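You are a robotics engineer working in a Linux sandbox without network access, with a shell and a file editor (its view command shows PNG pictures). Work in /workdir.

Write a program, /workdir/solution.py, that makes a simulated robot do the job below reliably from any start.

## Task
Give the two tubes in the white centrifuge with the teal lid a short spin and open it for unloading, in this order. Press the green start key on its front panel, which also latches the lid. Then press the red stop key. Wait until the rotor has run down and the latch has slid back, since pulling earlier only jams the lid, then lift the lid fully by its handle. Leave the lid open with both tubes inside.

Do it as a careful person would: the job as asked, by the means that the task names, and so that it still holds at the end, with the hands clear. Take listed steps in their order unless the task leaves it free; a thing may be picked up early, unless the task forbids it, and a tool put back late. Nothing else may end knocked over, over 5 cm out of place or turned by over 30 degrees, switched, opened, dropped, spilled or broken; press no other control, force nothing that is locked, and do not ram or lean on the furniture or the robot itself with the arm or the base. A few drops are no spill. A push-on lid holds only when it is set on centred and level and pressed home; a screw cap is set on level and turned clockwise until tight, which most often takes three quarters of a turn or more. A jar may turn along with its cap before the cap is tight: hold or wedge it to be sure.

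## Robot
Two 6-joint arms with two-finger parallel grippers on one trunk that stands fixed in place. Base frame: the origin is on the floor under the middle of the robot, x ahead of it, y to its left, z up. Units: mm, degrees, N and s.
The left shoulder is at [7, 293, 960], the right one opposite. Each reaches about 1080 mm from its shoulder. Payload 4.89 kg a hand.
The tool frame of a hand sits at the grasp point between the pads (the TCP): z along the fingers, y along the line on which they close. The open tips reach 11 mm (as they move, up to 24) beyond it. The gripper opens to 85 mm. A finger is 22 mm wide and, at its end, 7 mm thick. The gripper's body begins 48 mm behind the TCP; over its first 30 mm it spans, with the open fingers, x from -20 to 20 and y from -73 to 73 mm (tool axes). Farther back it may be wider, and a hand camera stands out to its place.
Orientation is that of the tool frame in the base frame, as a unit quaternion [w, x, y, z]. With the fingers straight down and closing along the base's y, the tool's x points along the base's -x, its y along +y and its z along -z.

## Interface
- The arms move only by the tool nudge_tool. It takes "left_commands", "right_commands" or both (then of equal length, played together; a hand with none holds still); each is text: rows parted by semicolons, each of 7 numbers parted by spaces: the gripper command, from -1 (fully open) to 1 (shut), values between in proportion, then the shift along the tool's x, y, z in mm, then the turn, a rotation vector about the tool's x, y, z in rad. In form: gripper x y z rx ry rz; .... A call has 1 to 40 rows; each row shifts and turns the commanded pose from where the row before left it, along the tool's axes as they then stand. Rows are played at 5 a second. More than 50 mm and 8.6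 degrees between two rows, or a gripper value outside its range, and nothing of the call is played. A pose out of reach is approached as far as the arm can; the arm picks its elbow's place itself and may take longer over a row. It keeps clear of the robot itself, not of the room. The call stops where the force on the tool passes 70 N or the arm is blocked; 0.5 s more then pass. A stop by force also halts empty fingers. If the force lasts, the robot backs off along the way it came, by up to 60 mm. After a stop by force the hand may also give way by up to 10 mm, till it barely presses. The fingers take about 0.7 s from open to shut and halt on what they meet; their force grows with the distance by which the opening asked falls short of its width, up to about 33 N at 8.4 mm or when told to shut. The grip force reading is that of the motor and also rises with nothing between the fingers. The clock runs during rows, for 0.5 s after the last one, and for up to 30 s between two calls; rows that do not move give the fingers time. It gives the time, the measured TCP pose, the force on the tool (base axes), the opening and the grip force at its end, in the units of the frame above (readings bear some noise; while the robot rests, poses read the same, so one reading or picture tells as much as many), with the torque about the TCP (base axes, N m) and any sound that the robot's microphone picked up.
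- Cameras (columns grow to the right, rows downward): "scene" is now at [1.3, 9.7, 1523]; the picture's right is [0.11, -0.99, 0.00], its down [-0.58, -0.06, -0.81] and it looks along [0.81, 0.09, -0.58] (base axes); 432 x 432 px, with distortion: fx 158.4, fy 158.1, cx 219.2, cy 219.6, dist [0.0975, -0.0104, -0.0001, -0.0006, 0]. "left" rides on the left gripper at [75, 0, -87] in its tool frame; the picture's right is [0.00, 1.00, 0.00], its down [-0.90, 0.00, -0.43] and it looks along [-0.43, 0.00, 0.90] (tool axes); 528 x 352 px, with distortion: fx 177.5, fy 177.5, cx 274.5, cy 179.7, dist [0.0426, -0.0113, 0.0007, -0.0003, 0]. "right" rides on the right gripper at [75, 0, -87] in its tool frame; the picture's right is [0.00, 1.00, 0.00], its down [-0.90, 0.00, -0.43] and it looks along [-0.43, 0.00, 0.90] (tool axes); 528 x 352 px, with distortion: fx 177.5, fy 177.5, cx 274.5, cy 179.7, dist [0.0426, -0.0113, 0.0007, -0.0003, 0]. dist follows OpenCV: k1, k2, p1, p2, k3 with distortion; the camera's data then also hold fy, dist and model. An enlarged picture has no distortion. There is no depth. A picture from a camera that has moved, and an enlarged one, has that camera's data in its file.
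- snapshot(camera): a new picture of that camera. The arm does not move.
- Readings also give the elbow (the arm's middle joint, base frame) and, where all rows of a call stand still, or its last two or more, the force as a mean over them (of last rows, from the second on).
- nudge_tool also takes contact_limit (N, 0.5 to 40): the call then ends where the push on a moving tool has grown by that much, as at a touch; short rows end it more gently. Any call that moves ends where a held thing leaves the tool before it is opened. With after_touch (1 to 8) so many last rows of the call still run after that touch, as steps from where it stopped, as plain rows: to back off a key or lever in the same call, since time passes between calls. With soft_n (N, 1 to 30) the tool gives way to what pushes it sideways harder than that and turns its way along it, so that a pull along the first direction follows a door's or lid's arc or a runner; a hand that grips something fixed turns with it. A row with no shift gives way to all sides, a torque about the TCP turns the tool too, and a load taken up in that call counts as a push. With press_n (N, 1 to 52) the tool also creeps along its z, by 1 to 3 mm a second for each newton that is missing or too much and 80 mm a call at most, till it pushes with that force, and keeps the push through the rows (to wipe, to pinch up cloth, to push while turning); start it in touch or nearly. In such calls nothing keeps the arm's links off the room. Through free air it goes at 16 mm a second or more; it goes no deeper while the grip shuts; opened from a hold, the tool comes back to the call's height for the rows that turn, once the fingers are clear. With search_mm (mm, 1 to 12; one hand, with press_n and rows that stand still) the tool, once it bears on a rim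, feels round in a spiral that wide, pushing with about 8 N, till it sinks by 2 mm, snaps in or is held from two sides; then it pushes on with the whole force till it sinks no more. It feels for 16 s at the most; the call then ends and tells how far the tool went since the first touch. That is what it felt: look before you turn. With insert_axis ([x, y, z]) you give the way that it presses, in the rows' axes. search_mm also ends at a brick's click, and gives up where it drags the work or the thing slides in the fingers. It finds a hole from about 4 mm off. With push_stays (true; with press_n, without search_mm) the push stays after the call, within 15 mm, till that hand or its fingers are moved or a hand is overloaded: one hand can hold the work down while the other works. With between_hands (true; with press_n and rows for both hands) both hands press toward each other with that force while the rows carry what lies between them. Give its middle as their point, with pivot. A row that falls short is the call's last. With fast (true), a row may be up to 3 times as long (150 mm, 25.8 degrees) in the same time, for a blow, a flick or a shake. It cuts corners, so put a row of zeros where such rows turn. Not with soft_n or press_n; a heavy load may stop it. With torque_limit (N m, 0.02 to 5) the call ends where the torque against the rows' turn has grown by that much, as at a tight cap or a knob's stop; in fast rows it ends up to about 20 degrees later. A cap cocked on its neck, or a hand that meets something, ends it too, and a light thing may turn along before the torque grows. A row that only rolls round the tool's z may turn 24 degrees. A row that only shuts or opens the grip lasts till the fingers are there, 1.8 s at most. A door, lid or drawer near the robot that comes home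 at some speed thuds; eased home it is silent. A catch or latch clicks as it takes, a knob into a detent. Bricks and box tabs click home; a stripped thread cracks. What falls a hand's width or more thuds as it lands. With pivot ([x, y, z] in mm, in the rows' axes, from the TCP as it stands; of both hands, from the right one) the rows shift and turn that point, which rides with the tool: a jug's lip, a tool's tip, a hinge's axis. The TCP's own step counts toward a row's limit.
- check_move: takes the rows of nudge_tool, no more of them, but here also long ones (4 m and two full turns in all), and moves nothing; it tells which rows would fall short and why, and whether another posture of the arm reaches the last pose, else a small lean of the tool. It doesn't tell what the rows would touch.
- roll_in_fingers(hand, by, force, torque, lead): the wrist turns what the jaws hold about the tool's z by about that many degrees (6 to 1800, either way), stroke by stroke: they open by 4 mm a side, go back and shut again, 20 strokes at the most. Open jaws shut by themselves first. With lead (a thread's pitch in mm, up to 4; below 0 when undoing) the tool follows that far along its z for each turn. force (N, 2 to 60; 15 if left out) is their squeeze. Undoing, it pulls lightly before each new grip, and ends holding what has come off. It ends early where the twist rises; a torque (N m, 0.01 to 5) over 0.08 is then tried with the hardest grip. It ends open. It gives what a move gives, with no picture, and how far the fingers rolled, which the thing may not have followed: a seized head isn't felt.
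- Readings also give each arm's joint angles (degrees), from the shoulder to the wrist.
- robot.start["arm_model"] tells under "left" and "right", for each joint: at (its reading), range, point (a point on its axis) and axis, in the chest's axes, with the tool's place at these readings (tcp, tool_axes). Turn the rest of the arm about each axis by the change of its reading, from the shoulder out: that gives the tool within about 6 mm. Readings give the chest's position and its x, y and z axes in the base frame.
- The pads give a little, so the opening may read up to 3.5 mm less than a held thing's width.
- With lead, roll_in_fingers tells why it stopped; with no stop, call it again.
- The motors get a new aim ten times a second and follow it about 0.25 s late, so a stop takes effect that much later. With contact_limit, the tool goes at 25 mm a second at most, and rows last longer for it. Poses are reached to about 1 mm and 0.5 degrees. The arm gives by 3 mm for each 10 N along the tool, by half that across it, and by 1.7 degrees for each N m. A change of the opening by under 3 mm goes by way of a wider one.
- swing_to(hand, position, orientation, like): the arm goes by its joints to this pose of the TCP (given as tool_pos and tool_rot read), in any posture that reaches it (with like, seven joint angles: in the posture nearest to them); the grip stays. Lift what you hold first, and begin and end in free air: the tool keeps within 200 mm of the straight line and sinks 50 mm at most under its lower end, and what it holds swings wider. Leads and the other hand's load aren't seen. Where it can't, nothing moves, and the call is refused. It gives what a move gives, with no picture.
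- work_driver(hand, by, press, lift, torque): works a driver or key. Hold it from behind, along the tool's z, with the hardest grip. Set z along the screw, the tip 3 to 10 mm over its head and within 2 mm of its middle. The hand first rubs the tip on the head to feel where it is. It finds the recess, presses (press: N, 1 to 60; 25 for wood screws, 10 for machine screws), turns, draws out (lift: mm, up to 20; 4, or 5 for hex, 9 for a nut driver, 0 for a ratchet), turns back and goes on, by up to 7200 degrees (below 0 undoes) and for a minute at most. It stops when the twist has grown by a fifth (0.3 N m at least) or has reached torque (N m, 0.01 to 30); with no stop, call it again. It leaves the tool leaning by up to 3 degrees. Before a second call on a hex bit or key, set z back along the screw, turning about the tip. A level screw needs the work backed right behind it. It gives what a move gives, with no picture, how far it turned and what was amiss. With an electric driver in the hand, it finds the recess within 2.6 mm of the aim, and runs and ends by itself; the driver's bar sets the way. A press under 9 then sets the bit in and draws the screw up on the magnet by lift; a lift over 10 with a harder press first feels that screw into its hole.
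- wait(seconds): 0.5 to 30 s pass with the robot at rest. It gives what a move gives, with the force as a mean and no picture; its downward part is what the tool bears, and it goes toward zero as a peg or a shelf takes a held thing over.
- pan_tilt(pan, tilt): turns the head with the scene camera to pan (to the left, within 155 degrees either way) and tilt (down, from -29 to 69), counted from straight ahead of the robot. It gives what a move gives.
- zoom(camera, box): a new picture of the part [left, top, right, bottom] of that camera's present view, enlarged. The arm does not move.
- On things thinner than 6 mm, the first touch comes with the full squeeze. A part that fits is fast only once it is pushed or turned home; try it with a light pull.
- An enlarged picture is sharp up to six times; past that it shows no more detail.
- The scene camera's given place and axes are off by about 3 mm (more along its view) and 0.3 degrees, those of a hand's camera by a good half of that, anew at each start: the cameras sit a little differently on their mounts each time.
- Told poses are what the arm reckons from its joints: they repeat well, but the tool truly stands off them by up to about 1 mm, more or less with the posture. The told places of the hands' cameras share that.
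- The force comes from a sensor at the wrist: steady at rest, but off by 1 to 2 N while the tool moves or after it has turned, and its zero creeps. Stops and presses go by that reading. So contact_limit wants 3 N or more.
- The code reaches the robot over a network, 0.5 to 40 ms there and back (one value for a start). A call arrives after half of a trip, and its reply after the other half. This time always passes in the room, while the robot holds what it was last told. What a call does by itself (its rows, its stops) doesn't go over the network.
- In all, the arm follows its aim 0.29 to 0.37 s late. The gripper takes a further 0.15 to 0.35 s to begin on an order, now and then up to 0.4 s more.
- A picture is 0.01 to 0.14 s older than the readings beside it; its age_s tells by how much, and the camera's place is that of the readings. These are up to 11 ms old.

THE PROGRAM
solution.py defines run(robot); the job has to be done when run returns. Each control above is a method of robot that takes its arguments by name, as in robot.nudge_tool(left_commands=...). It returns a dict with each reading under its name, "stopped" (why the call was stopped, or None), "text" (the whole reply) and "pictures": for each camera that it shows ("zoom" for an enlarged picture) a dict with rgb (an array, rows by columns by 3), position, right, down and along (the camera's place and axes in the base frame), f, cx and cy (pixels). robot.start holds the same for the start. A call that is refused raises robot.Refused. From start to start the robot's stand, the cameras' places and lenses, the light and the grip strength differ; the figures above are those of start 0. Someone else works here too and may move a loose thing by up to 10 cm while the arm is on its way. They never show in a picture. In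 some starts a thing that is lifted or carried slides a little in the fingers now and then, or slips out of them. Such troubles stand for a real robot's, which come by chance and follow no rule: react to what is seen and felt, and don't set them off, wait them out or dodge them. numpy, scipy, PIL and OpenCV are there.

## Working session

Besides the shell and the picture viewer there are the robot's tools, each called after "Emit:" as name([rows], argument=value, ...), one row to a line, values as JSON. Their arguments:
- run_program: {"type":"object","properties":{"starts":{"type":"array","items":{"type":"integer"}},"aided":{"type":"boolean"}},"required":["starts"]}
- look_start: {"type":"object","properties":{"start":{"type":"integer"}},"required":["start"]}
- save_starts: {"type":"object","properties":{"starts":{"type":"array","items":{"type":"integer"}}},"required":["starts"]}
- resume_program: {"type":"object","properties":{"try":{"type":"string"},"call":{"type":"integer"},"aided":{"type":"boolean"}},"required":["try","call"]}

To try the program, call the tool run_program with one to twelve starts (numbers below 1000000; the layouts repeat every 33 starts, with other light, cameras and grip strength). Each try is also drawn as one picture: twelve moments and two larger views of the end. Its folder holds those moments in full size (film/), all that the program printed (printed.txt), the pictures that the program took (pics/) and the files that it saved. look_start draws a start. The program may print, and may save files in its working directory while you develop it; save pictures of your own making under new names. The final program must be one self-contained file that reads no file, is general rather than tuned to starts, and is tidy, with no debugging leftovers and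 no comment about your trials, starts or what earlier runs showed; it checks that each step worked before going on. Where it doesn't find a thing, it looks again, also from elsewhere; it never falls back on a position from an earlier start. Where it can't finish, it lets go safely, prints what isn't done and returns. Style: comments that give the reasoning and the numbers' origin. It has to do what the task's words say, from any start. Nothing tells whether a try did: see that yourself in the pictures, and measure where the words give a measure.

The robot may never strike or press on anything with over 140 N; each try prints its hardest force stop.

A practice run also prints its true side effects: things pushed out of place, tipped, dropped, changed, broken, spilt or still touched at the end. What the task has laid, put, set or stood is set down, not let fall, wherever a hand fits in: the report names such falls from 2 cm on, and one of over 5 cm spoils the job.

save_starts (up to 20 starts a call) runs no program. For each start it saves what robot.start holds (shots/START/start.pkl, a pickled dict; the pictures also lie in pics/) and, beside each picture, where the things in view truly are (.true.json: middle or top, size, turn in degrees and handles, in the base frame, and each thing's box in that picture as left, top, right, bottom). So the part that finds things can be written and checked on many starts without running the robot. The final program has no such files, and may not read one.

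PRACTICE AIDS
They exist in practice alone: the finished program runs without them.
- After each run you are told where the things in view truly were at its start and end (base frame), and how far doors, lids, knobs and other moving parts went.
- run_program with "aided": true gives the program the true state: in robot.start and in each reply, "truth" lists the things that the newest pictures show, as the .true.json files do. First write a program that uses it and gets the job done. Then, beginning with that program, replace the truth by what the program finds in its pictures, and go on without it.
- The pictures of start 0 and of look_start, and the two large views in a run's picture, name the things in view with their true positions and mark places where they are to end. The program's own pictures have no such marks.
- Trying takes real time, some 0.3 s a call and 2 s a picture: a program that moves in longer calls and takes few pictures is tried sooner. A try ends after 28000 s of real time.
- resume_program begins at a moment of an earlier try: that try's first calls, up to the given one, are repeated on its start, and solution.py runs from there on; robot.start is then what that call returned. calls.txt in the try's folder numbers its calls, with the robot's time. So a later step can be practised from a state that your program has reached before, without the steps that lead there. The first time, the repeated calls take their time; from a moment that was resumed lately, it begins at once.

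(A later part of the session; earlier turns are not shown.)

```bash
cd /workdir && ls && cat main.py
```

```text
clr.py
dev.py
e1.py
e2.py
e3.py
e4.py
e5.py
e6.py
k2.py
kin.py
lib.py
m1.py
main.py
pics
runs
sheet.py
shots
solution.py
start0
t1.py
tab.py
"""Give the tubes in the centrifuge a short spin and open its lid for unloading.

The head camera finds the machine by its teal lid and its pair of keys; the hand cameras
then refine its pose on the edges of the front panel and of the lid's label. The right hand
presses the keys, which lie on its side of the panel, and reads the display. The left hand
watches the latch and then opens the lid by its handle.

Lengths are in mm, angles in degrees, forces in N.
"""
import cv2
import numpy as np
from scipy.optimize import least_squares
from scipy.spatial.transform import Rotation

# ---------------------------------------------------------------------------------------
# The centrifuge's own dimensions, measured on rectified close-up pictures. Its frame has
# the origin in the middle of the lid's hinge: x to the rear, y to the left, z up.
# ---------------------------------------------------------------------------------------
X, Y, Z = np.eye(3)
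START_KEY = np.array([-280.0, -35.0, -84.0])    # middles of the key faces (32 x 24)
STOP_KEY = np.array([-280.0, -78.0, -84.0])
PANEL = np.array([-276.5, 0.0, -72.0])          # teal rectangle on the white front
PANEL_HALF = (104.0, 44.0)                      # along y, along z
DISPLAY = np.array([-277.0, 44.0, -84.0])
DISPLAY_HALF = (48.0, 14.0)
LABEL = np.array([-136.0, 0.0, 12.0])           # white rectangle on the shut lid
LABEL_HALF = (55.0, 20.0)                       # along y, along x
LID_CORNERS = np.array([[x, y, z] for x in (-250.0, -12.0) for y in (-108.0, 108.0)
                        for z in (-3.0, 11.0)])
LID_STOP = 95.0                                 # the hinge's travel
BAR = np.array([-231.0, 0.0, 41.0])             # middle of the handle's round bar, lid shut
BAR_RADIUS = 5.0
BOLT = np.array([-241.0, -65.0, -21.0])         # where the bolt crosses the lid's tongue
ROTOR = np.array([-126.0, 0.0, -15.0])          # the rotor's axis, level with the tube caps
TUBE_CIRCLE = 60.0

# The gripper, in the tool frame, from the robot's data: fingers 22 wide and 7 thick, whose
# tips lie 11 beyond the TCP when open and 24 when shut.
FULL_OPENING = 85.0
SHUT_TIP = np.array([-11.0, 0.0, 24.0])         # the edge that leads when pressing a key
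HOOK_TIP = np.array([-11.0, -50.0, 11.0])       # outer corner of the open, upper finger
CAMERA = np.array([75.0, 0.0, -87.0])
CAMERA_TILT = 25.5                              # of its view against the tool's z

TRIES = 3                                       # for each step of the job


class Setback(Exception):
    """A step did not work out; the text says what was seen or felt."""


# ---------------------------------------------------------------------------------------
# Geometry. A pose is a pair (position, rotation matrix).
# ---------------------------------------------------------------------------------------
def turn(axis, degrees):
    return Rotation.from_rotvec(np.radians(degrees) * axis).as_matrix()


def place(pose, points):
    """Points of a frame, expressed in the frame that its pose is given in."""
    return pose[0] + np.asarray(points, float) @ pose[1].T


def pitched(pitch):
    """Tool pointing forward and down by `pitch`, closing sideways, camera underneath."""
    return turn(Y, 90.0 + pitch)


def across_bar(pitch, lean):
    """Tool closing across the handle's bar, camera on the right.

    It points down by `pitch` and leans along the bar by `lean`, which brings the wrist
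    nearer to the left shoulder and so saves reach.
    """
    return pitched(pitch) @ turn(Z, -90.0) @ turn(Y, lean)


def drawn_back(pose, distance):
    return pose[0] - distance * pose[1][:, 2], pose[1]


# Tool poses in the centrifuge's frame.
def key_pose(tip):
    """Shut fingertips at `tip`. At 35 degrees the wrist stays about 100 over the bench."""
    axes = pitched(35.0)
    return tip - axes @ SHUT_TIP, axes


def latch_view():
    """Camera 260 from the bolt, on the 55 degree sight line through the latch slot."""
    axes = pitched(55.0 + CAMERA_TILT)
    return BOLT - 260.0 * pitched(55.0)[:, 2] - axes @ CAMERA, axes


def pinch_pose(angle, pitch):
    """The bar between the pads, 12 from their tips, so that these clear the lid's top."""
    return drawn_back((turn(Y, angle) @ BAR, across_bar(pitch, 20.0)), 12.0)


def hook_pose(angle, pitch):
    """Open hand astride the lid's edge, the back of its upper fingertip under the bar."""
    axes = across_bar(pitch, 30.0)
    behind = np.degrees(BAR_RADIUS / np.linalg.norm(BAR))
    return turn(Y, angle - behind) @ BAR - axes @ HOOK_TIP, axes


PANEL_VIEW = key_pose(START_KEY + [-50.0, 0.0, 55.0])   # the fingers hide no key or display
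BESIDE = key_pose(np.array([-350.0, -230.0, 60.0]))     # the right hand's way in and out
SURVEY = np.array([-170.0, 90.0, 330.0]), across_bar(65.0, 30.0)    # over the lid's sweep


# ---------------------------------------------------------------------------------------
# Pictures
# ---------------------------------------------------------------------------------------
def camera_axes(picture):
    return np.column_stack([picture["right"], picture["down"], picture["along"]])


def lens(picture):
    matrix = np.array([[picture["f"], 0.0, picture["cx"]],
                       [0.0, picture.get("fy", picture["f"]), picture["cy"]],
                       [0.0, 0.0, 1.0]])
    return matrix, np.asarray(picture.get("dist", np.zeros(5)), float)


def project(picture, points):
    """Pixels of base-frame points."""
    local = (np.asarray(points, float) - picture["position"]) @ camera_axes(picture)
    flat = local[..., :2] / np.maximum(local[..., 2:], 1.0)
    x, y = flat[..., 0], flat[..., 1]
    matrix, (k1, k2, p1, p2, k3) = lens(picture)
    r2 = np.minimum(x * x + y * y, 4.0)     # the polynomial folds back outside the picture
    radial = 1.0 + r2 * (k1 + r2 * (k2 + r2 * k3))
    bent = np.stack([x * radial + 2 * p1 * x * y + p2 * (r2 + 2 * x * x),
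                     y * radial + 2 * p2 * x * y + p1 * (r2 + 2 * y * y)], axis=-1)
    return bent * np.diag(matrix)[:2] + matrix[:2, 2]


def sight_lines(picture, pixels):
    """Directions through these pixels, in the camera's own axes."""
    pixels = np.asarray(pixels, float).reshape(-1, 1, 2)
    flat = cv2.undistortPoints(pixels, *lens(picture)).reshape(-1, 2)
    return np.column_stack([flat, np.ones(len(flat))])


def colours_at(picture, points):
    """Colours of a grid of base-frame points; black outside the picture."""
    pixels = project(picture, points).astype(np.float32)
    return cv2.remap(picture["rgb"].astype(np.float32), pixels, None, cv2.INTER_LINEAR)


def grid(middle, across, down, half, step):
    """A plane patch of points, as rows by columns by 3."""
    u, v = (np.arange(-h, h + step / 2, step) for h in half)
    return middle + u[None, :, None] * across + v[:, None, None] * down


# Colours are told by channel ratios, which outlast changes of brightness and colour cast.
def is_teal(rgb):
    r, g, b = np.moveaxis(np.asarray(rgb, float), -1, 0)
    return (r < 0.78 * g - 3) & (b > 0.9 * g) & (b < 1.5 * g)


def is_red(rgb):
    r, g, b = np.moveaxis(np.asarray(rgb, float), -1, 0)
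    return r > 1.4 * np.maximum(g, b) + 10


def is_green(rgb):
    r, g, b = np.moveaxis(np.asarray(rgb, float), -1, 0)
    return g > 1.12 * np.maximum(r, b) + 5


def blobs(mask, least_area):
    """(middle, area) of the convex hull of each patch, largest first."""
    contours, _ = cv2.findContours(mask.astype(np.uint8), cv2.RETR_EXTERNAL,
                                   cv2.CHAIN_APPROX_SIMPLE)
    moments = [cv2.moments(cv2.convexHull(contour)) for contour in contours]
    found = [(np.array([m["m10"], m["m01"]]) / m["m00"], m["m00"])
             for m in moments if m["m00"] >= least_area]
    return sorted(found, key=lambda blob: -blob[1])


def teal_patches(picture):
    """(middle, size) in pixels of what may be the centrifuge, the likeliest first.

    The arms have pale blue caps; the machine's teal is deeper, with much less red in it.
    """
    rgb = cv2.blur(picture["rgb"], (3, 3)).astype(float)
    count, labels, stats, middles = cv2.connectedComponentsWithStats(
        is_teal(rgb).astype(np.uint8))
    redness = rgb[..., 0] / (rgb[..., 1] + 1.0)
    patches = [i for i in range(1, count) if stats[i, cv2.CC_STAT_AREA] >= 250]
    patches.sort(key=lambda i: np.median(redness[labels == i]))
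    return [(middles[i], stats[i, 2:4].max()) for i in patches]


def poses_from_keys(picture):
    """Rough poses of the machine, one for each green patch with a like red one beside it.

    The keys are level with each other and a known way apart, which fixes range and heading.
    """
    rgb = cv2.blur(picture["rgb"], (3, 3))
    for green, green_area in blobs(is_green(rgb), 60)[:4]:
        for red, red_area in blobs(is_red(rgb), 60)[:4]:
            if not (0.5 < red_area / green_area < 2.0
                    and np.linalg.norm(red - green) < 4.0 * np.sqrt(red_area)):
                continue
            lines = sight_lines(picture, [green, red]) @ camera_axes(picture).T
            lines /= np.abs(lines[:, 2:])
            left = lines[0] - lines[1]
            drop = np.linalg.norm(START_KEY - STOP_KEY) / np.linalg.norm(left)
            axes = turn(Z, np.degrees(np.arctan2(-left[0], left[1])))
            yield picture["position"] + drop * lines[0] - axes @ START_KEY, axes


def borders(lid_shut):
    """Spots on the machine's teal-and-white borders: (spot, along, toward the white)."""
    rectangles = [(PANEL, Y, Z, PANEL_HALF, 1.0)]
    if lid_shut:
        rectangles.append((LABEL, Y, X, LABEL_HALF, -1.0))
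    for middle, u, v, (half_u, half_v), white_side in rectangles:
        for along, out, length, width in ((u, v, half_u, half_v), (v, u, half_v, half_u)):
            for sign in (-1.0, 1.0):
                for shift in np.linspace(-0.75, 0.75, 8) * length:
                    yield (middle + sign * width * out + shift * along, along,
                           sign * white_side * out)


class View:
    """The border spots that one picture shows within `search` mm of their expected places."""

    def __init__(self, camera, picture, pose, search, lid_shut):
        self.camera, self.picture = camera, picture
        step, flank = 0.25, 8       # a border has 2 mm of teal before it and white after it
        spots, directions, pixels = [], [], []
        for spot, along, white in borders(lid_shut):
            strip = grid(spot, white, along, (search + 2 * flank * step, 1.5), step)
            profile = colours_at(picture, place(pose, strip)).mean(axis=0)
            red, teal = profile[:, 0], is_teal(profile)
            rise = np.convolve(red, np.r_[np.ones(flank), 0.0, -np.ones(flank)], "same") / flank
            inner = np.arange(2 * flank, len(red) - 2 * flank)
            inner = inner[teal[inner - 2 * flank]]
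            if len(inner) < 3:
                continue
            best = inner[np.argmax(rise[inner])]
            if best not in (inner[0], inner[-1]) and rise[best] > 0.6 * red[best - 2 * flank] + 10:
                spots.append(spot)
                directions.append(along)
                pixels.append(project(picture, place(pose, strip[:, best].mean(axis=0))))
        self.spots, self.directions = np.array(spots), np.array(directions)
        self.usable = len(spots) >= 18      # more than two sides of a rectangle
        self.lines = sight_lines(picture, pixels) if self.usable else None

    def misses(self, pose, mount=np.zeros(6)):
        """By how many mm each sight line misses its border, the camera being off by `mount`."""
        axes = camera_axes(self.picture)
        lines = Rotation.from_rotvec(np.radians(mount[3:])).apply(self.lines) @ axes.T
        normals = np.cross(lines, self.directions @ pose[1].T)
        normals /= np.linalg.norm(normals, axis=1, keepdims=True)
        eye = self.picture["position"] + axes @ mount[:3]
        return np.sum((place(pose, self.spots) - eye) * normals, axis=1)


def fit_pose(views, pose):
    """Position and heading of the upright machine that suit these views best.

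    Each camera's mounting error is fitted along, held near zero by its stated size: 3 mm
    (more along the view) and 0.3 degrees for the head, a good half of that for a hand.
    """
    cameras = sorted({view.camera for view in views})
    spread = np.array([[3.0, 3.0, 5.0, 0.3, 0.3, 0.3]]) * [
        [1.0 if camera == "scene" else 0.55] for camera in cameras]

    def unpack(values):
        return ((pose[0] + values[:3], turn(Z, values[3]) @ pose[1]),
                dict(zip(cameras, values[4:].reshape(-1, 6) * spread)))

    def errors(values):
        trial, mounts = unpack(values)
        # Spots of one picture share the arm's own error of 1 mm, so each counts only half.
        return np.concatenate([values[4:]] + [0.5 * view.misses(trial, mounts[view.camera])
                                              for view in views])

    return unpack(least_squares(errors, np.zeros(4 + spread.size), loss="soft_l1").x)[0]


def match(camera, picture, pose, lid_shut):
    """Lock on to the machine near `pose`: (view, pose) by this picture alone, or None."""
    for search in (10.0, 5.0, 3.0):
        view = View(camera, picture, pose, search, lid_shut)
        if not view.usable:
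            return None
        pose = fit_pose([view], pose)
    return (view, pose) if np.median(np.abs(view.misses(pose))) < 0.8 else None


def read_display(picture, pose):
    """'ready', 'spinning' (a speed in rpm), 'stopped', or None if it is none of these."""
    step = 0.25
    red = colours_at(picture, place(pose, grid(DISPLAY, -Y, -Z, DISPLAY_HALF, step)))[..., 0]
    dark, bright = np.percentile(red, [30, 95])
    if bright - dark < 60:
        return None
    ink = red > (dark + bright) / 2     # the letters' cyan glow has no red in it
    columns = np.flatnonzero(ink.any(axis=0))
    quarter = max(1, len(columns) // 4)
    head, tail = (np.flatnonzero(ink[:, part].any(axis=1))
                  for part in (columns[:quarter], columns[-quarter:]))
    # The small letters of "rpm" are a quarter lower than the digits before them.
    if tail[0] - head[0] > 0.13 * (head[-1] - head[0]):
        return "spinning"
    # READY has three closed loops (R, A, D), STOPPED four (O, P, P, D).
    paper = np.pad(~ink, 1, constant_values=True).astype(np.uint8)
    areas = cv2.connectedComponentsWithStats(paper, connectivity=4)[2][1:, cv2.CC_STAT_AREA]
    return {3: "ready", 4: "stopped"}.get(int(np.sum(areas * step ** 2 > 2.0)) - 1)


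def latch_gap(picture, pose):
    """How dark (0 to 1) the two 2 mm gaps beside the lid's tongue are.

    They are nearly black while the latch is back; the bright bolt fills them when it is shot.
    """
    step = 0.2
    patch = grid(BOLT, Y, pitched(55.0)[:, 0], (18.0, 9.0), step)
< truncated lines 348-433 >
... free air, which has to arrive."""
        if not self.move(poses, step, **options):
            raise Setback(f"the {self.side} hand was stopped: {self.reply['stopped']}")
        if np.linalg.norm(self.pose()[0] - poses[-1][0]) > 6.0:
            raise Setback(f"the {self.side} hand fell short of its goal")

    def set_opening(self, opening):
        """Move the fingers alone; three rows cover the gripper's delay."""
        self.opening = opening
        self.move([self.aim] * 3, in_touch=True)

    def reaches(self, poses):
        """Whether the arm reaches these poses with 8 mm to spare, so never at full stretch."""
        farther = [(position + 8.0 * X, axes) for position, axes in poses]
        rows = self.rows(self.pose(), farther, step=1000.0, swing=180.0)
        reply = self.robot.check_move(**{f"{self.side}_commands": "; ".join(rows)})
        return "every row is in reach" in reply["text"]


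# ---------------------------------------------------------------------------------------
# The job
# ---------------------------------------------------------------------------------------
class Job:
    def __init__(self, robot):
        self.robot = robot
        self.left, self.right = Hand(robot, "left"), Hand(robot, "right")
        self.machine = None         # the centrifuge's pose in the base frame
        self.views = []             # what that pose rests on
        self.lid_shut = True
        self.gap_free = None        # look of the latch before the start, and while latched
        self.gap_shot = None

    def at(self, *poses):
        """Poses of the centrifuge's frame, in the base frame."""
        return [(place(self.machine, position), self.machine[1] @ axes)
                for position, axes in poses]

    # --- Looking ---
    def snapshot(self, camera):
        return self.robot.snapshot(camera=camera)["pictures"][camera]

    def zoom(self, camera, middle, half_width):
        """An enlarged picture round a pixel, shifted where needed to lie inside the view."""
        size = np.array(self.robot.start["pictures"][camera]["rgb"].shape[1::-1])
        half = min(half_width / size[0], 0.5) * size
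        middle = np.clip(middle, half, size - half)
        box = [int(value) for value in (*(middle - half), *(middle + half))]
        return self.robot.zoom(camera=camera, box=box)["pictures"]["zoom"]

    def close_up(self, hand, spot, half_width):
        """An enlarged picture by that hand's camera, `half_width` mm round a spot."""
        position, axes = hand.pose()
        right, down, along = (axes @ turn(Y, -CAMERA_TILT) @ turn(Z, 90.0)).T
        camera = dict(self.robot.start["pictures"][hand.side], right=right, down=down,
                      along=along, position=position + axes @ CAMERA)
        spot = place(self.machine, spot)
        scale = camera["f"] / ((spot - camera["position"]) @ along)
        return self.zoom(hand.side, project(camera, spot), half_width * scale)

    def find_in(self, camera):
        for middle, size in teal_patches(self.snapshot(camera))[:3]:
            # The whole machine lies within about one lid's width of the lid's middle.
            picture = self.zoom(camera, middle, 1.1 * size)
            for guess in poses_from_keys(picture):
                found = match(camera, picture, guess, self.lid_shut)
                if found:
                    self.views, self.machine = [found[0]], found[1]
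                    return True
        return False

    def find_machine(self):
        """Look with each camera as it stands, then turn the head round the room."""
        if any(self.find_in(camera) for camera in ("scene", "right", "left")):
            return
        for pan, tilt in ((0, 35), (35, 35), (-35, 35), (0, 60), (0, 10)):
            self.robot.pan_tilt(pan=pan, tilt=tilt)
            if self.find_in("scene"):
                return
        raise Setback("no camera shows the centrifuge")

    def refine(self, hand):
        """Check from close by that the machine is where it was seen, and sharpen its pose."""
        found = match(hand.side, self.snapshot(hand.side), self.machine, self.lid_shut)
        # The head camera alone is good to about 10 mm; more means that something has moved.
        if not found or np.linalg.norm(place(found[1], BAR) - place(self.machine, BAR)) > 15.0:
            raise Setback(f"the {hand.side} camera does not show the centrifuge where expected")
        self.views.append(found[0])
        self.machine = fit_pose(self.views, self.machine)

    def display(self):
        return read_display(self.close_up(self.right, DISPLAY, 70.0), self.machine)

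    def latch_gap(self):
        return latch_gap(self.close_up(self.left, BOLT, 60.0), self.machine)

    def survey(self):
        """Look down on lid and bowl: the lid's angle, and the picture."""
        self.left.opening = FULL_OPENING
        self.left.travel(self.at(SURVEY))
        picture = self.snapshot("left")
        angle = lid_angle(picture, self.machine)
        if angle is None:
            raise Setback("the lid is not to be seen from above")
        return angle, picture

    def await_sign(self, sign, complaint, looks):
        for _ in range(looks):
            if sign():
                return
            self.robot.wait(seconds=2.0)
        raise Setback(complaint)

    # --- The spin ---
    def take_posts(self):
        """The right hand before the panel, the left one over the latch."""
        for hand, way in ((self.right, [BESIDE, PANEL_VIEW]), (self.left, [latch_view()])):
            if np.linalg.norm(hand.pose()[0] - self.at(*way)[-1][0]) > 20.0:
                hand.opening = 0.0 if hand is self.right else FULL_OPENING
                hand.travel(self.at(*way))
                self.refine(hand)

    def press(self, key):
        """Push a key home and come straight off it."""
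        self.right.travel(self.at(key_pose(key - 12.0 * X)))
        # The way allows for the key's 2 mm, the arm's give and its lag. At 6 mm/s the stop
        # at 8 N comes gently; the last row then backs off.
        push = self.right.rows(self.right.pose(), self.at(key_pose(key + 14.0 * X)), step=1.2)
        back = self.right.rows(*self.at(key_pose(key)), self.at(key_pose(key - 20.0 * X)), 50.0)
        self.right.reply = self.robot.nudge_tool(right_commands="; ".join(push + back),
                                                 contact_limit=8.0, after_touch=1)
        self.right.travel(self.at(key_pose(key - 20.0 * X), PANEL_VIEW))

    def start_spin(self):
        self.take_posts()
        if self.display() != "spinning":
            self.gap_free = self.latch_gap()
            self.press(START_KEY)
            self.await_sign(lambda: self.display() == "spinning",
                            "the display shows no speed after the start key", looks=3)
        self.robot.wait(seconds=3.0)    # with the way to the stop key, a spin of about 10 s
        self.gap_shot = self.latch_gap()

    def stop_spin(self):
        self.take_posts()
        if self.display() != "stopped":
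            self.press(STOP_KEY)
            self.await_sign(lambda: self.display() == "stopped",
                            "the display does not show STOPPED after the stop key", looks=12)

    def await_latch(self):
        self.take_posts()
        self.robot.wait(seconds=2.0)    # the bolt follows the standstill within a second
        # Where the light does not set the bolt off from the gaps, a longer wait has to do;
        # the first, light pull on the handle tests the latch in any case.
        if self.gap_free is None or self.gap_free - self.gap_shot < 0.15:
            self.robot.wait(seconds=8.0)
            return
        self.await_sign(lambda: self.latch_gap() > (self.gap_free + self.gap_shot) / 2,
                        "the bolt still shows in the latch", looks=10)

    # --- The lid ---
    def steepest_pitch(self, pitches, poses_at):
        for pitch in pitches:
            if self.left.reaches(self.at(*poses_at(pitch))):
                return pitch
        raise Setback("the handle's arc is out of reach")

    def holds_bar(self):
        # The pads give, so the opening may read up to 3.5 less than the bar is thick.
        return abs(self.left.read("grip_width") - 2 * BAR_RADIUS) < 3.5

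    def let_go(self):
        """Open only 4 mm a side, as the lid is close behind one finger, and draw back."""
        self.left.set_opening(2 * BAR_RADIUS + 8.0)
        self.left.travel([drawn_back(self.left.pose(), 45.0)], step=10.0)

    def lift_pinched(self, angle, end, pitch):
        """Pinch the bar and carry it along its arc; it turns between the pads."""
        hand = self.left
        hand.opening = 2 * BAR_RADIUS + 16.0
        hand.travel(self.at(drawn_back(pinch_pose(angle, pitch), 80.0)))
        if self.lid_shut:
            self.refine(hand)
        hand.travel(self.at(drawn_back(pinch_pose(angle, pitch), 30.0)), step=15.0)
        hand.travel(self.at(pinch_pose(angle, pitch)), step=5.0, contact_limit=8.0)
        unloaded = hand.read("contact_force")
        hand.set_opening(2 * BAR_RADIUS - 6.0)      # about 22 N of grip; the hinge takes 4 N
        if not self.holds_bar():
            raise Setback("the fingers did not close on the handle")
        self.lid_shut = False
        relief = np.zeros(3)
        # The first 3 degrees go slowly, with a pull too light to force a latched lid.
        stretch, step, limit = 3.0, 1.5, 10.0
        while angle < end:
            angles = np.linspace(angle, min(angle + stretch, end), 7)[1:]
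            arc = [(position + relief, axes) for position, axes in
                   self.at(*(pinch_pose(each, pitch) for each in angles))]
            arrived = hand.move(arc, step, in_touch=True, contact_limit=limit)
            if not self.holds_bar():
                raise Setback("the handle slipped out of the fingers")
            if not arrived:
                raise Setback(f"the lid resisted with over {limit:.0f} N")
            angle, stretch, step, limit = angles[-1], 12.0, 10.0, 20.0
            # Give way to whatever pushes across the arc: the arm bends 0.15 mm for each N.
            ahead = self.machine[1] @ turn(Y, angle + 90.0) @ BAR / np.linalg.norm(BAR)
            force = hand.read("contact_force") - unloaded
            relief = np.clip(relief + 0.15 * (force - ahead * (force @ ahead)), -5.0, 5.0)
        self.let_go()

    def lift_hooked(self, angle, pitch):
        """Slip one fingertip under the bar and ease the lid on until its stop is felt."""
        hand = self.left
        # 1.5 degrees are 6 mm: the finger goes in clear of the bar and of the lid.
        entry = hook_pose(angle - 1.5, pitch)
        hand.opening = FULL_OPENING
        hand.travel(self.at(drawn_back(entry, 70.0)), step=15.0)
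        hand.travel(self.at(drawn_back(entry, 30.0)), step=15.0)
        hand.travel(self.at(entry), step=5.0, contact_limit=8.0)
        near = max(angle, LID_STOP - 4.0)
        arc = [hook_pose(each, pitch) for each in np.linspace(angle, near, 16)]
        if hand.move(self.at(*arc), step=5.0, contact_limit=15.0):
            # Half a degree a row, to 2.5 past the stop: that covers pose error and give.
            arc = [hook_pose(each, pitch) for each in np.arange(near, LID_STOP + 2.6, 0.5)]
            hand.move(self.at(*arc), in_touch=True, contact_limit=6.0)
        hand.travel([drawn_back(hand.pose(), 60.0)], step=10.0)

    def open_lid(self):
        """Open the lid by its handle, in two holds.

        The handle ends up behind the lid, where the arm can point down only so steeply.
        A pinch has to end 10 degrees before the lid lines up with the tool, or the finger's
        linkage meets the lid's edge. The stiff hinge then holds the lid while the hand
        changes to a hook, which clears the edge for another 45 degrees.
        """
        self.park(self.right)
        pinch = self.steepest_pitch(np.arange(84.0, 55.0, -2.0), lambda pitch: [
            pinch_pose(0.0, pitch), pinch_pose(pitch - 10.0, pitch),
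            drawn_back(pinch_pose(pitch - 10.0, pitch), 45.0)])
        hook = self.steepest_pitch(np.arange(pinch - 8.0, 50.0, -1.0), lambda pitch: [
            pinch_pose(0.0, pinch), hook_pose(LID_STOP, pitch)])
        angle = 0.0 if self.lid_shut else self.survey()[0]
        if angle < hook - 10.0:
            self.lift_pinched(angle, pinch - 10.0, pinch)
            angle = lid_angle(self.snapshot("left"), self.machine)
            if angle is None or abs(angle - (pinch - 10.0)) > 4.0:
                raise Setback("the lid is not where the hand let go of it")
        self.lift_hooked(min(angle, LID_STOP), hook)
        angle, picture = self.survey()
        if angle < LID_STOP - 2.5:      # the picture tells the angle to about 1.5 degrees
            raise Setback(f"the lid stands at only {angle:.0f} degrees")
        if not tubes_inside(picture, self.machine):
            print("The lid is open, but the camera does not show two tubes in the rotor.")

    # --- The whole ---
    def park(self, hand):
        """Let go, back out along the fingers and return to where the hand began."""
        if np.linalg.norm(hand.pose()[0] - hand.home[0]) < 10.0:
            return
        if hand is self.right:
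            hand.travel([drawn_back(hand.pose(), 20.0), *self.at(BESIDE), hand.home])
            return
        if hand.opening < 2 * BAR_RADIUS:
            self.let_go()
        # The lid sweeps 255 round its hinge; the open fingers want 65 more.
        local = (hand.pose()[0] - self.machine[0]) @ self.machine[1]
        if np.hypot(local[0], local[2]) < 320.0:
            hand.move([drawn_back(hand.pose(), 60.0)], step=15.0)
        hand.travel([hand.home])

    def clear_hands(self):
        for hand in (self.left, self.right):
            try:
                self.park(hand)
            except (Setback, self.robot.Refused) as trouble:
                print(f"The {hand.side} hand did not get back to its rest: {trouble}")

    def attempt(self, step):
        """Do a step; after a setback, clear the hands, find the machine anew and repeat it."""
        for count in range(TRIES):
            try:
                if count or self.machine is None:
                    self.find_machine()
                step()
                return True
            except (Setback, self.robot.Refused) as trouble:
                print(f"Setback: {trouble}")
                self.clear_hands()
        return False


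def run(robot):
    job = Job(robot)
    steps = [("start the spin", job.start_spin), ("stop the spin", job.stop_spin),
             ("wait for the latch", job.await_latch), ("open the lid fully", job.open_lid)]
    for index, (_, step) in enumerate(steps):
        if not job.attempt(step):
            print("Not done: " + ", ".join(name for name, _ in steps[index:]) + ".")
            return
    job.clear_hands()
    print("Done: the tubes are spun and the lid is open.")
```

```bash
cd /workdir && cat t1.py dev.py m1.py sheet.py; ls runs runs/009_start0 runs/009_start0/pics
```

```text
from dev import *; from main import *; import glob,time
np.set_printoptions(precision=2,suppress=True)
P={0:[906,22.45,1024],1:[856,122.45,1024],2:[856,72.45,1024]}
bad=0
for s in range(33):
  for cam in ('scene','right','left'):
    c=load(f'shots/{s}/pics/000_{cam}.png'); T=[t for t in json.load(open(f'shots/{s}/pics/000_{cam}.true.json'))['things'] if t['name']=='centrifuge lid']
    if not T: continue
    b=T[0]['box']; pt=teal_patches(c); k=[i for i,(m,z) in enumerate(pt) if b[0]<m[0]<b[2] and b[1]<m[1]<b[3]]
    if k[:1]!=[0]: print(s,cam,k,b,[(m.round().tolist(),int(z)) for m,z in pt])
for s in range(3):
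    true=(np.array(P[s],float),np.eye(3)); d=f'runs/009_start{s}/pics/'
    err=lambda p:(place(p,BAR)-place(true,BAR),round(np.degrees(p[1][1,0]),2))
    c=load(d+'001_zoom.png'); V=[]
    for g in poses_from_keys(c):
        t=time.time(); v,p=match('scene',c,g,True); print(s,'guess',err(g),'fit',err(p),len(v.spots),np.abs(v.misses(p)).mean(),time.time()-t); V.append(v)
    for f in ('003_right','006_right','010_left','036_left'):
        r=match(f[4:],load(d+f+'.png'),p,True)
        if not r: print(f,'none'); continue
        V.append(r[0]); p=fit_pose(V,p); print('  ',f,err(r[1]),len(r[0].spots),np.abs(r[0].misses(r[1])).mean().round(2),'fused',err(p))
    print([read_display(load(d+f+'_zoom.png'),true) for f in ('007','016','028')],[round(latch_gap(load(d+f+'_zoom.png'),true),2) for f in ('011','020','031')],[lid_angle(load(d+f+'_left.png'),true) for f in ('036','055','062','065')],tubes_inside(load(d+'065_left.png'),true))
print([round(latch_gap(load(f),true),2) for f in sorted(glob.glob('runs/010_start2/pics/*zoom.png'))])
print(across_bar(60,30))
import json,numpy as np,cv2
from PIL import Image
def load(f):
    c=json.load(open(f[:-4]+'.json')); c={k:(np.array(v,float) if isinstance(v,list) else v) for k,v in c.items()}
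    c['rgb']=np.array(Image.open(f).convert('RGB')); return c
from dev import *; from lib import proj
p=np.array([906,22.4,1024.])
def rect(c,o,u,v,ur,vr,s=3):
    U,V=np.meshgrid(np.arange(ur[0],ur[1],np.sign(ur[1]-ur[0])/s),np.arange(vr[0],vr[1],np.sign(vr[1]-vr[0])/s))
    m=proj(c,p+o+U[...,None]*np.array(u)+V[...,None]*np.array(v)).astype(np.float32)
    im=cv2.remap(c['rgb'],m[...,0],m[...,1],cv2.INTER_CUBIC); g=im.copy()
    for a in range(-400,400,10):
        x=int(round((a-ur[0])*np.sign(ur[1]-ur[0])*s)); y=int(round((a-vr[0])*np.sign(vr[1]-vr[0])*s))
        cv2.line(g,(x,0),(x,9999),(255,255,0),1); cv2.line(g,(0,y),(9999,y),(255,255,0),1)
    im=cv2.addWeighted(im,.75,g,.25,0)
    for a in range(-400,400,20):
        x=int(round((a-ur[0])*np.sign(ur[1]-ur[0])*s)); y=int(round((a-vr[0])*np.sign(vr[1]-vr[0])*s))
        cv2.putText(im,str(a),(x,10),0,.35,(255,0,255)); cv2.putText(im,str(a),(0,y),0,.35,(255,0,255))
    return im
if __name__=='__main__':
  a=rect(load('runs/005_start0/pics/001_zoom.png'),[-276.5,0,0],[0,1,0],[0,0,1],(130,-130),(10,-130))
  b=rect(load('runs/006_start0/pics/004_right.png'),[-276.5,0,0],[0,1,0],[0,0,1],(130,-130),(10,-130))
  c=rect(load('runs/005_start0/pics/001_zoom.png'),[0,0,14],[0,1,0],[1,0,0],(130,-130),(-130,-270))
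  d=rect(load('runs/007_start0/pics/008_zoom.png'),[0,0,14],[0,1,0],[1,0,0],(130,-130),(-130,-270))
  t=np.radians(95)
  e=rect(load('runs/008_start0/pics/045_zoom.png'),[0,-110,0],[np.cos(t),0,-np.sin(t)],[np.sin(t),0,np.cos(t)],(-300,-170),(25,-45),6)
  f=rect(load('runs/006_start0/pics/004_right.png'),[-231,0,0],[0,1,0],[0,0,1],(65,-65),(60,-10),6)
  Image.fromarray(np.vstack([np.hstack([a,b]),np.hstack([c,d]),np.hstack([e,f])])).save('pics/a.png')
import sys
from PIL import Image, ImageDraw
out,cols,scale=sys.argv[1],int(sys.argv[2]),float(sys.argv[3]); f=sys.argv[4:]
I=[Image.open(x).convert('RGB') for x in f]; I=[i.resize((int(i.width*scale),int(i.height*scale)),Image.LANCZOS) for i in I]
w=max(i.width for i in I);h=max(i.height for i in I)
W=Image.new('RGB',(w*cols,h*((len(I)+cols-1)//cols)));d=ImageDraw.Draw(W)
for k,i in enumerate(I):
    W.paste(i,(w*(k%cols),h*(k//cols))); d.text((w*(k%cols)+2,h*(k//cols)+2),f[k].replace('runs/','').replace('pics/',''),fill=(255,255,0))
W.save(out)
runs:
002_start1
004_start0
005_start0
006_start0
007_start0
008_start0
009_start0
009_start1
009_start2
010_start2

runs/009_start0:
calls.txt
film
film.png
pics
printed.txt
solution.py

runs/009_start0/pics:
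000_left.json
000_left.png
000_right.json
000_right.png
000_scene.json
000_scene.png
001_zoom.json
001_zoom.png
003_right.json
003_right.png
004_zoom.json
004_zoom.png
006_right.json
006_right.png
007_zoom.json
007_zoom.png
010_left.json
010_left.png
011_zoom.json
011_zoom.png
016_zoom.json
016_zoom.png
020_zoom.json
020_zoom.png
028_zoom.json
028_zoom.png
031_zoom.json
031_zoom.png
033_right.json
033_right.png
036_left.json
036_left.png
041_right.json
041_right.png
043_right.json
043_right.png
046_right.json
046_right.png
048_right.json
048_right.png
052_right.json
052_right.png
055_left.json
055_left.png
059_right.json
059_right.png
062_left.json
062_left.png
065_left.json
065_left.png
066_right.json
066_right.png
```

```bash
cd /workdir && sed -n 340,445p main.py; cat lib.py; cat runs/009_start0/calls.txt | head -80
```

```text
    angles, scores = np.arange(0.0, 105.0, 0.5), []
    for angle in angles:
        pixels = project(picture, place(pose, frame @ turn(Y, angle).T))
        outline = np.zeros(teal.shape, np.uint8)
        cv2.fillConvexPoly(outline, cv2.convexHull(np.round(pixels).astype(np.int32)), 1)
        scores.append(worth[outline > 0].sum())
    return float(angles[np.argmax(scores)]) if max(scores) > 300 else None


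def tubes_inside(picture, pose):
    """Whether two bright caps stand opposite each other in the dark bowl."""
    def brightness(middle, half):
        patch = grid(middle, X, Y, (half, half), 1.0)
        return np.median(colours_at(picture, place(pose, patch)).max(axis=-1))

    ring = np.array([brightness(ROTOR + TUBE_CIRCLE * turn(Z, angle) @ X, 6.0)
                     for angle in range(0, 360, 5)])
    return ring.reshape(2, -1).min(axis=0).max() > 1.5 * np.median(ring) + 30


# ---------------------------------------------------------------------------------------
# Motion
# ---------------------------------------------------------------------------------------
class Hand:
    """One arm, moved through poses in the base frame."""

    def __init__(self, robot, side):
        self.robot, self.side = robot, side
        self.reply = robot.start
        self.home = self.aim = self.pose()
        self.opening = FULL_OPENING

    def read(self, name):
        return np.array(self.reply[f"{self.side}_{name}"], float)

    def pose(self):
        w, x, y, z = self.read("tool_rot")
        return self.read("tool_pos"), Rotation.from_quat([x, y, z, w]).as_matrix()

    def rows(self, start, poses, step, swing=7.5):
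        """Rows of at most `step` mm and `swing` degrees that lead through the poses."""
        grip = 1.0 - 2.0 * self.opening / FULL_OPENING
        (position, axes), rows = start, []
        for goal, goal_axes in poses:
            rotation = Rotation.from_matrix(axes.T @ goal_axes).as_rotvec()
            count = 1 + int(max(np.linalg.norm(goal - position) / step,
                                np.degrees(np.linalg.norm(rotation)) / swing))
            for _ in range(count):
                row = [grip, *(axes.T @ (goal - position) / count), *(rotation / count)]
                rows.append(" ".join(f"{value:.5f}" for value in row))
                axes = axes @ Rotation.from_rotvec(rotation / count).as_matrix()
            position = goal
        return rows

    def move(self, poses, step=35.0, in_touch=False, **options):
        """Go through the poses; tell whether it got there without a stop.

        In touch the arm is bent off its aim, so the rows then count from the aim and not
        from the reading; otherwise the push would grow from call to call.
        """
        rows = self.rows(self.aim if in_touch else self.pose(), poses, step)
        for first in range(0, len(rows), 40):
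            commands = {f"{self.side}_commands": "; ".join(rows[first:first + 40])}
            self.reply = self.robot.nudge_tool(**commands, **options)
            if self.reply["stopped"]:
                self.aim = self.pose()
                return False
        self.aim = poses[-1]
        return True

    def travel(self, poses, step=35.0, **options):
        """A move through free air, which has to arrive."""
        if not self.move(poses, step, **options):
            raise Setback(f"the {self.side} hand was stopped: {self.reply['stopped']}")
        if np.linalg.norm(self.pose()[0] - poses[-1][0]) > 6.0:
            raise Setback(f"the {self.side} hand fell short of its goal")

    def set_opening(self, opening):
        """Move the fingers alone; three rows cover the gripper's delay."""
        self.opening = opening
        self.move([self.aim] * 3, in_touch=True)

    def reaches(self, poses):
        """Whether the arm reaches these poses with 8 mm to spare, so never at full stretch."""
        farther = [(position + 8.0 * X, axes) for position, axes in poses]
        rows = self.rows(self.pose(), farther, step=1000.0, swing=180.0)
        reply = self.robot.check_move(**{f"{self.side}_commands": "; ".join(rows)})
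        return "every row is in reach" in reply["text"]


# ---------------------------------------------------------------------------------------
# The job
# ---------------------------------------------------------------------------------------
class Job:
    def __init__(self, robot):
        self.robot = robot
        self.left, self.right = Hand(robot, "left"), Hand(robot, "right")
        self.machine = None         # the centrifuge's pose in the base frame
        self.views = []             # what that pose rests on
        self.lid_shut = True
        self.gap_free = None        # look of the latch before the start, and while latched
        self.gap_shot = None

    def at(self, *poses):
        """Poses of the centrifuge's frame, in the base frame."""
        return [(place(self.machine, position), self.machine[1] @ axes)
import numpy as np, cv2
from scipy.spatial.transform import Rotation as Rot
def proj(c,P):
    d=np.array(P,float)-c['position']; z=d@c['along']; x=d@c['right']/z; y=d@c['down']/z
    k=c.get('dist',np.zeros(5)); r=x*x+y*y; s=1+k[0]*r+k[1]*r*r
    return np.stack([c['cx']+c['f']*x*s, c['cy']+c.get('fy',c['f'])*y*s],-1)
def quat2R(q): return Rot.from_quat([q[1],q[2],q[3],q[0]]).as_matrix()
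def frame(z,xhint):
    z=np.array(z,float); z/=np.linalg.norm(z); x=np.array(xhint,float); x-=z*(x@z); x/=np.linalg.norm(x)
    return np.column_stack([x,np.cross(z,x),z])
def dirv(pitch,yaw):
    p,y=np.radians([pitch,yaw]); return np.array([np.cos(p)*np.cos(y),np.cos(p)*np.sin(y),-np.sin(p)])
class Bot:
    def __init__(s,robot): s.r=robot; s.last=robot.start; s.grip={'left':-1,'right':-1}; s.cams=dict(robot.start['pictures'])
    def pose(s,h): return np.array(s.last[h+'_tool_pos']),quat2R(s.last[h+'_tool_rot'])
    def note(s,r,h,tag=''):
        s.last=r; s.cams.update(r['pictures'])
        ex=[l for l in r['text'].split('\n') if not l.startswith(('left_','right_','chest','head','time_s','right joints allow','left joints allow'))]
        print(tag,'t',r['time_s'],h,r[h+'_tool_pos'],'F',r[h+'_contact_force'],'T',r[h+'_wrist_torque'],'w',r[h+'_grip_width'],r[h+'_gripper_force'],'q',r[h+'_joint angles'],'stop',r['stopped'],ex,[t['now'] for t in r.get('truth',[]) if 'now' in t])
    def rows(s,h,poses,step=40,turn=7.5):
        p,R=s.pose(h); out=[]
        for P,Q in poses:
            P=np.array(P,float); rv=Rot.from_matrix(R.T@Q).as_rotvec(); n=int(max(1,np.ceil(np.linalg.norm(P-p)/step),np.ceil(np.degrees(np.linalg.norm(rv))/turn)))
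            d=(P-p)/n; dR=Rot.from_rotvec(rv/n).as_matrix()
            for i in range(n):
                out.append([s.grip[h],*(R.T@d),*(rv/n)]); R=R@dR
            p=P
        return out
    def play(s,h,rows,tag='',**kw):
        for i in range(0,len(rows),40):
            r=s.r.nudge_tool(**{h+'_commands':'; '.join(' '.join('%.5f'%v for v in row) for row in rows[i:i+40])},**kw); s.note(r,h,tag)
            if r['stopped']: break
        return r
    def go(s,h,poses,step=40,turn=7.5,tag='',**kw): return s.play(h,s.rows(h,poses,step,turn),tag,**kw)
    def setgrip(s,h,g,n=1):
        s.grip[h]=g; return s.play(h,[[g,0,0,0,0,0,0]]*n,'grip')
    def zoom(s,cam,P,half):
        c=s.cams[cam]; u,v=proj(c,P); H,W=c['rgb'].shape[:2]; a=half*W/H
        return s.r.zoom(camera=cam,box=[max(0,int(u-a)),max(0,int(v-half)),min(W,int(u+a)),min(H,int(v+half))])['pictures']['zoom']
    def wait(s,t,h='right'): s.note(s.r.wait(seconds=t),h,'wait')
    def snap(s,cam):
        r=s.r.snapshot(camera=cam); s.cams.update(r['pictures']); return r['pictures'][cam]
1 0.0 s zoom
2 2.3 s nudge_tool
3 2.3 s snapshot
4 2.3 s zoom
5 3.9 s nudge_tool
6 3.9 s snapshot
7 4.0 s zoom
8 6.4 s nudge_tool
9 6.4 s snapshot
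10 6.4 s zoom
11 7.4 s nudge_tool
12 11.8 s nudge_tool
13 12.9 s nudge_tool
14 12.9 s zoom
15 16.4 s wait
16 17.6 s nudge_tool
17 17.6 s zoom
18 22.2 s nudge_tool
19 23.0 s nudge_tool
20 23.9 s nudge_tool
21 24.7 s nudge_tool
22 25.5 s nudge_tool
23 26.7 s nudge_tool
24 26.8 s zoom
25 30.3 s wait
26 30.3 s zoom
27 33.3 s nudge_tool
28 33.3 s snapshot
29 36.5 s nudge_tool
30 36.5 s snapshot
31 39.0 s nudge_tool
32 40.8 s nudge_tool
33 43.1 s nudge_tool
34 43.1 s snapshot
35 47.2 s nudge_tool
36 47.2 s snapshot
37 51.1 s nudge_tool
38 51.1 s snapshot
39 55.0 s nudge_tool
40 55.0 s snapshot
41 57.3 s nudge_tool
42 58.7 s nudge_tool
43 58.7 s snapshot
44 60.2 s nudge_tool
45 62.0 s nudge_tool
46 62.0 s snapshot
47 63.9 s nudge_tool
48 68.7 s nudge_tool
49 68.7 s snapshot
50 72.2 s nudge_tool
51 72.2 s snapshot
52 74.2 s nudge_tool
53 76.1 s nudge_tool
54 76.1 s snapshot
55 76.1 s snapshot
```

```bash
cd /workdir && python3 sheet.py pics/a.png 2 1.5 runs/009_start0/pics/{001_zoom,006_right,010_left,036_left}.png
```

```text
(no output)
```

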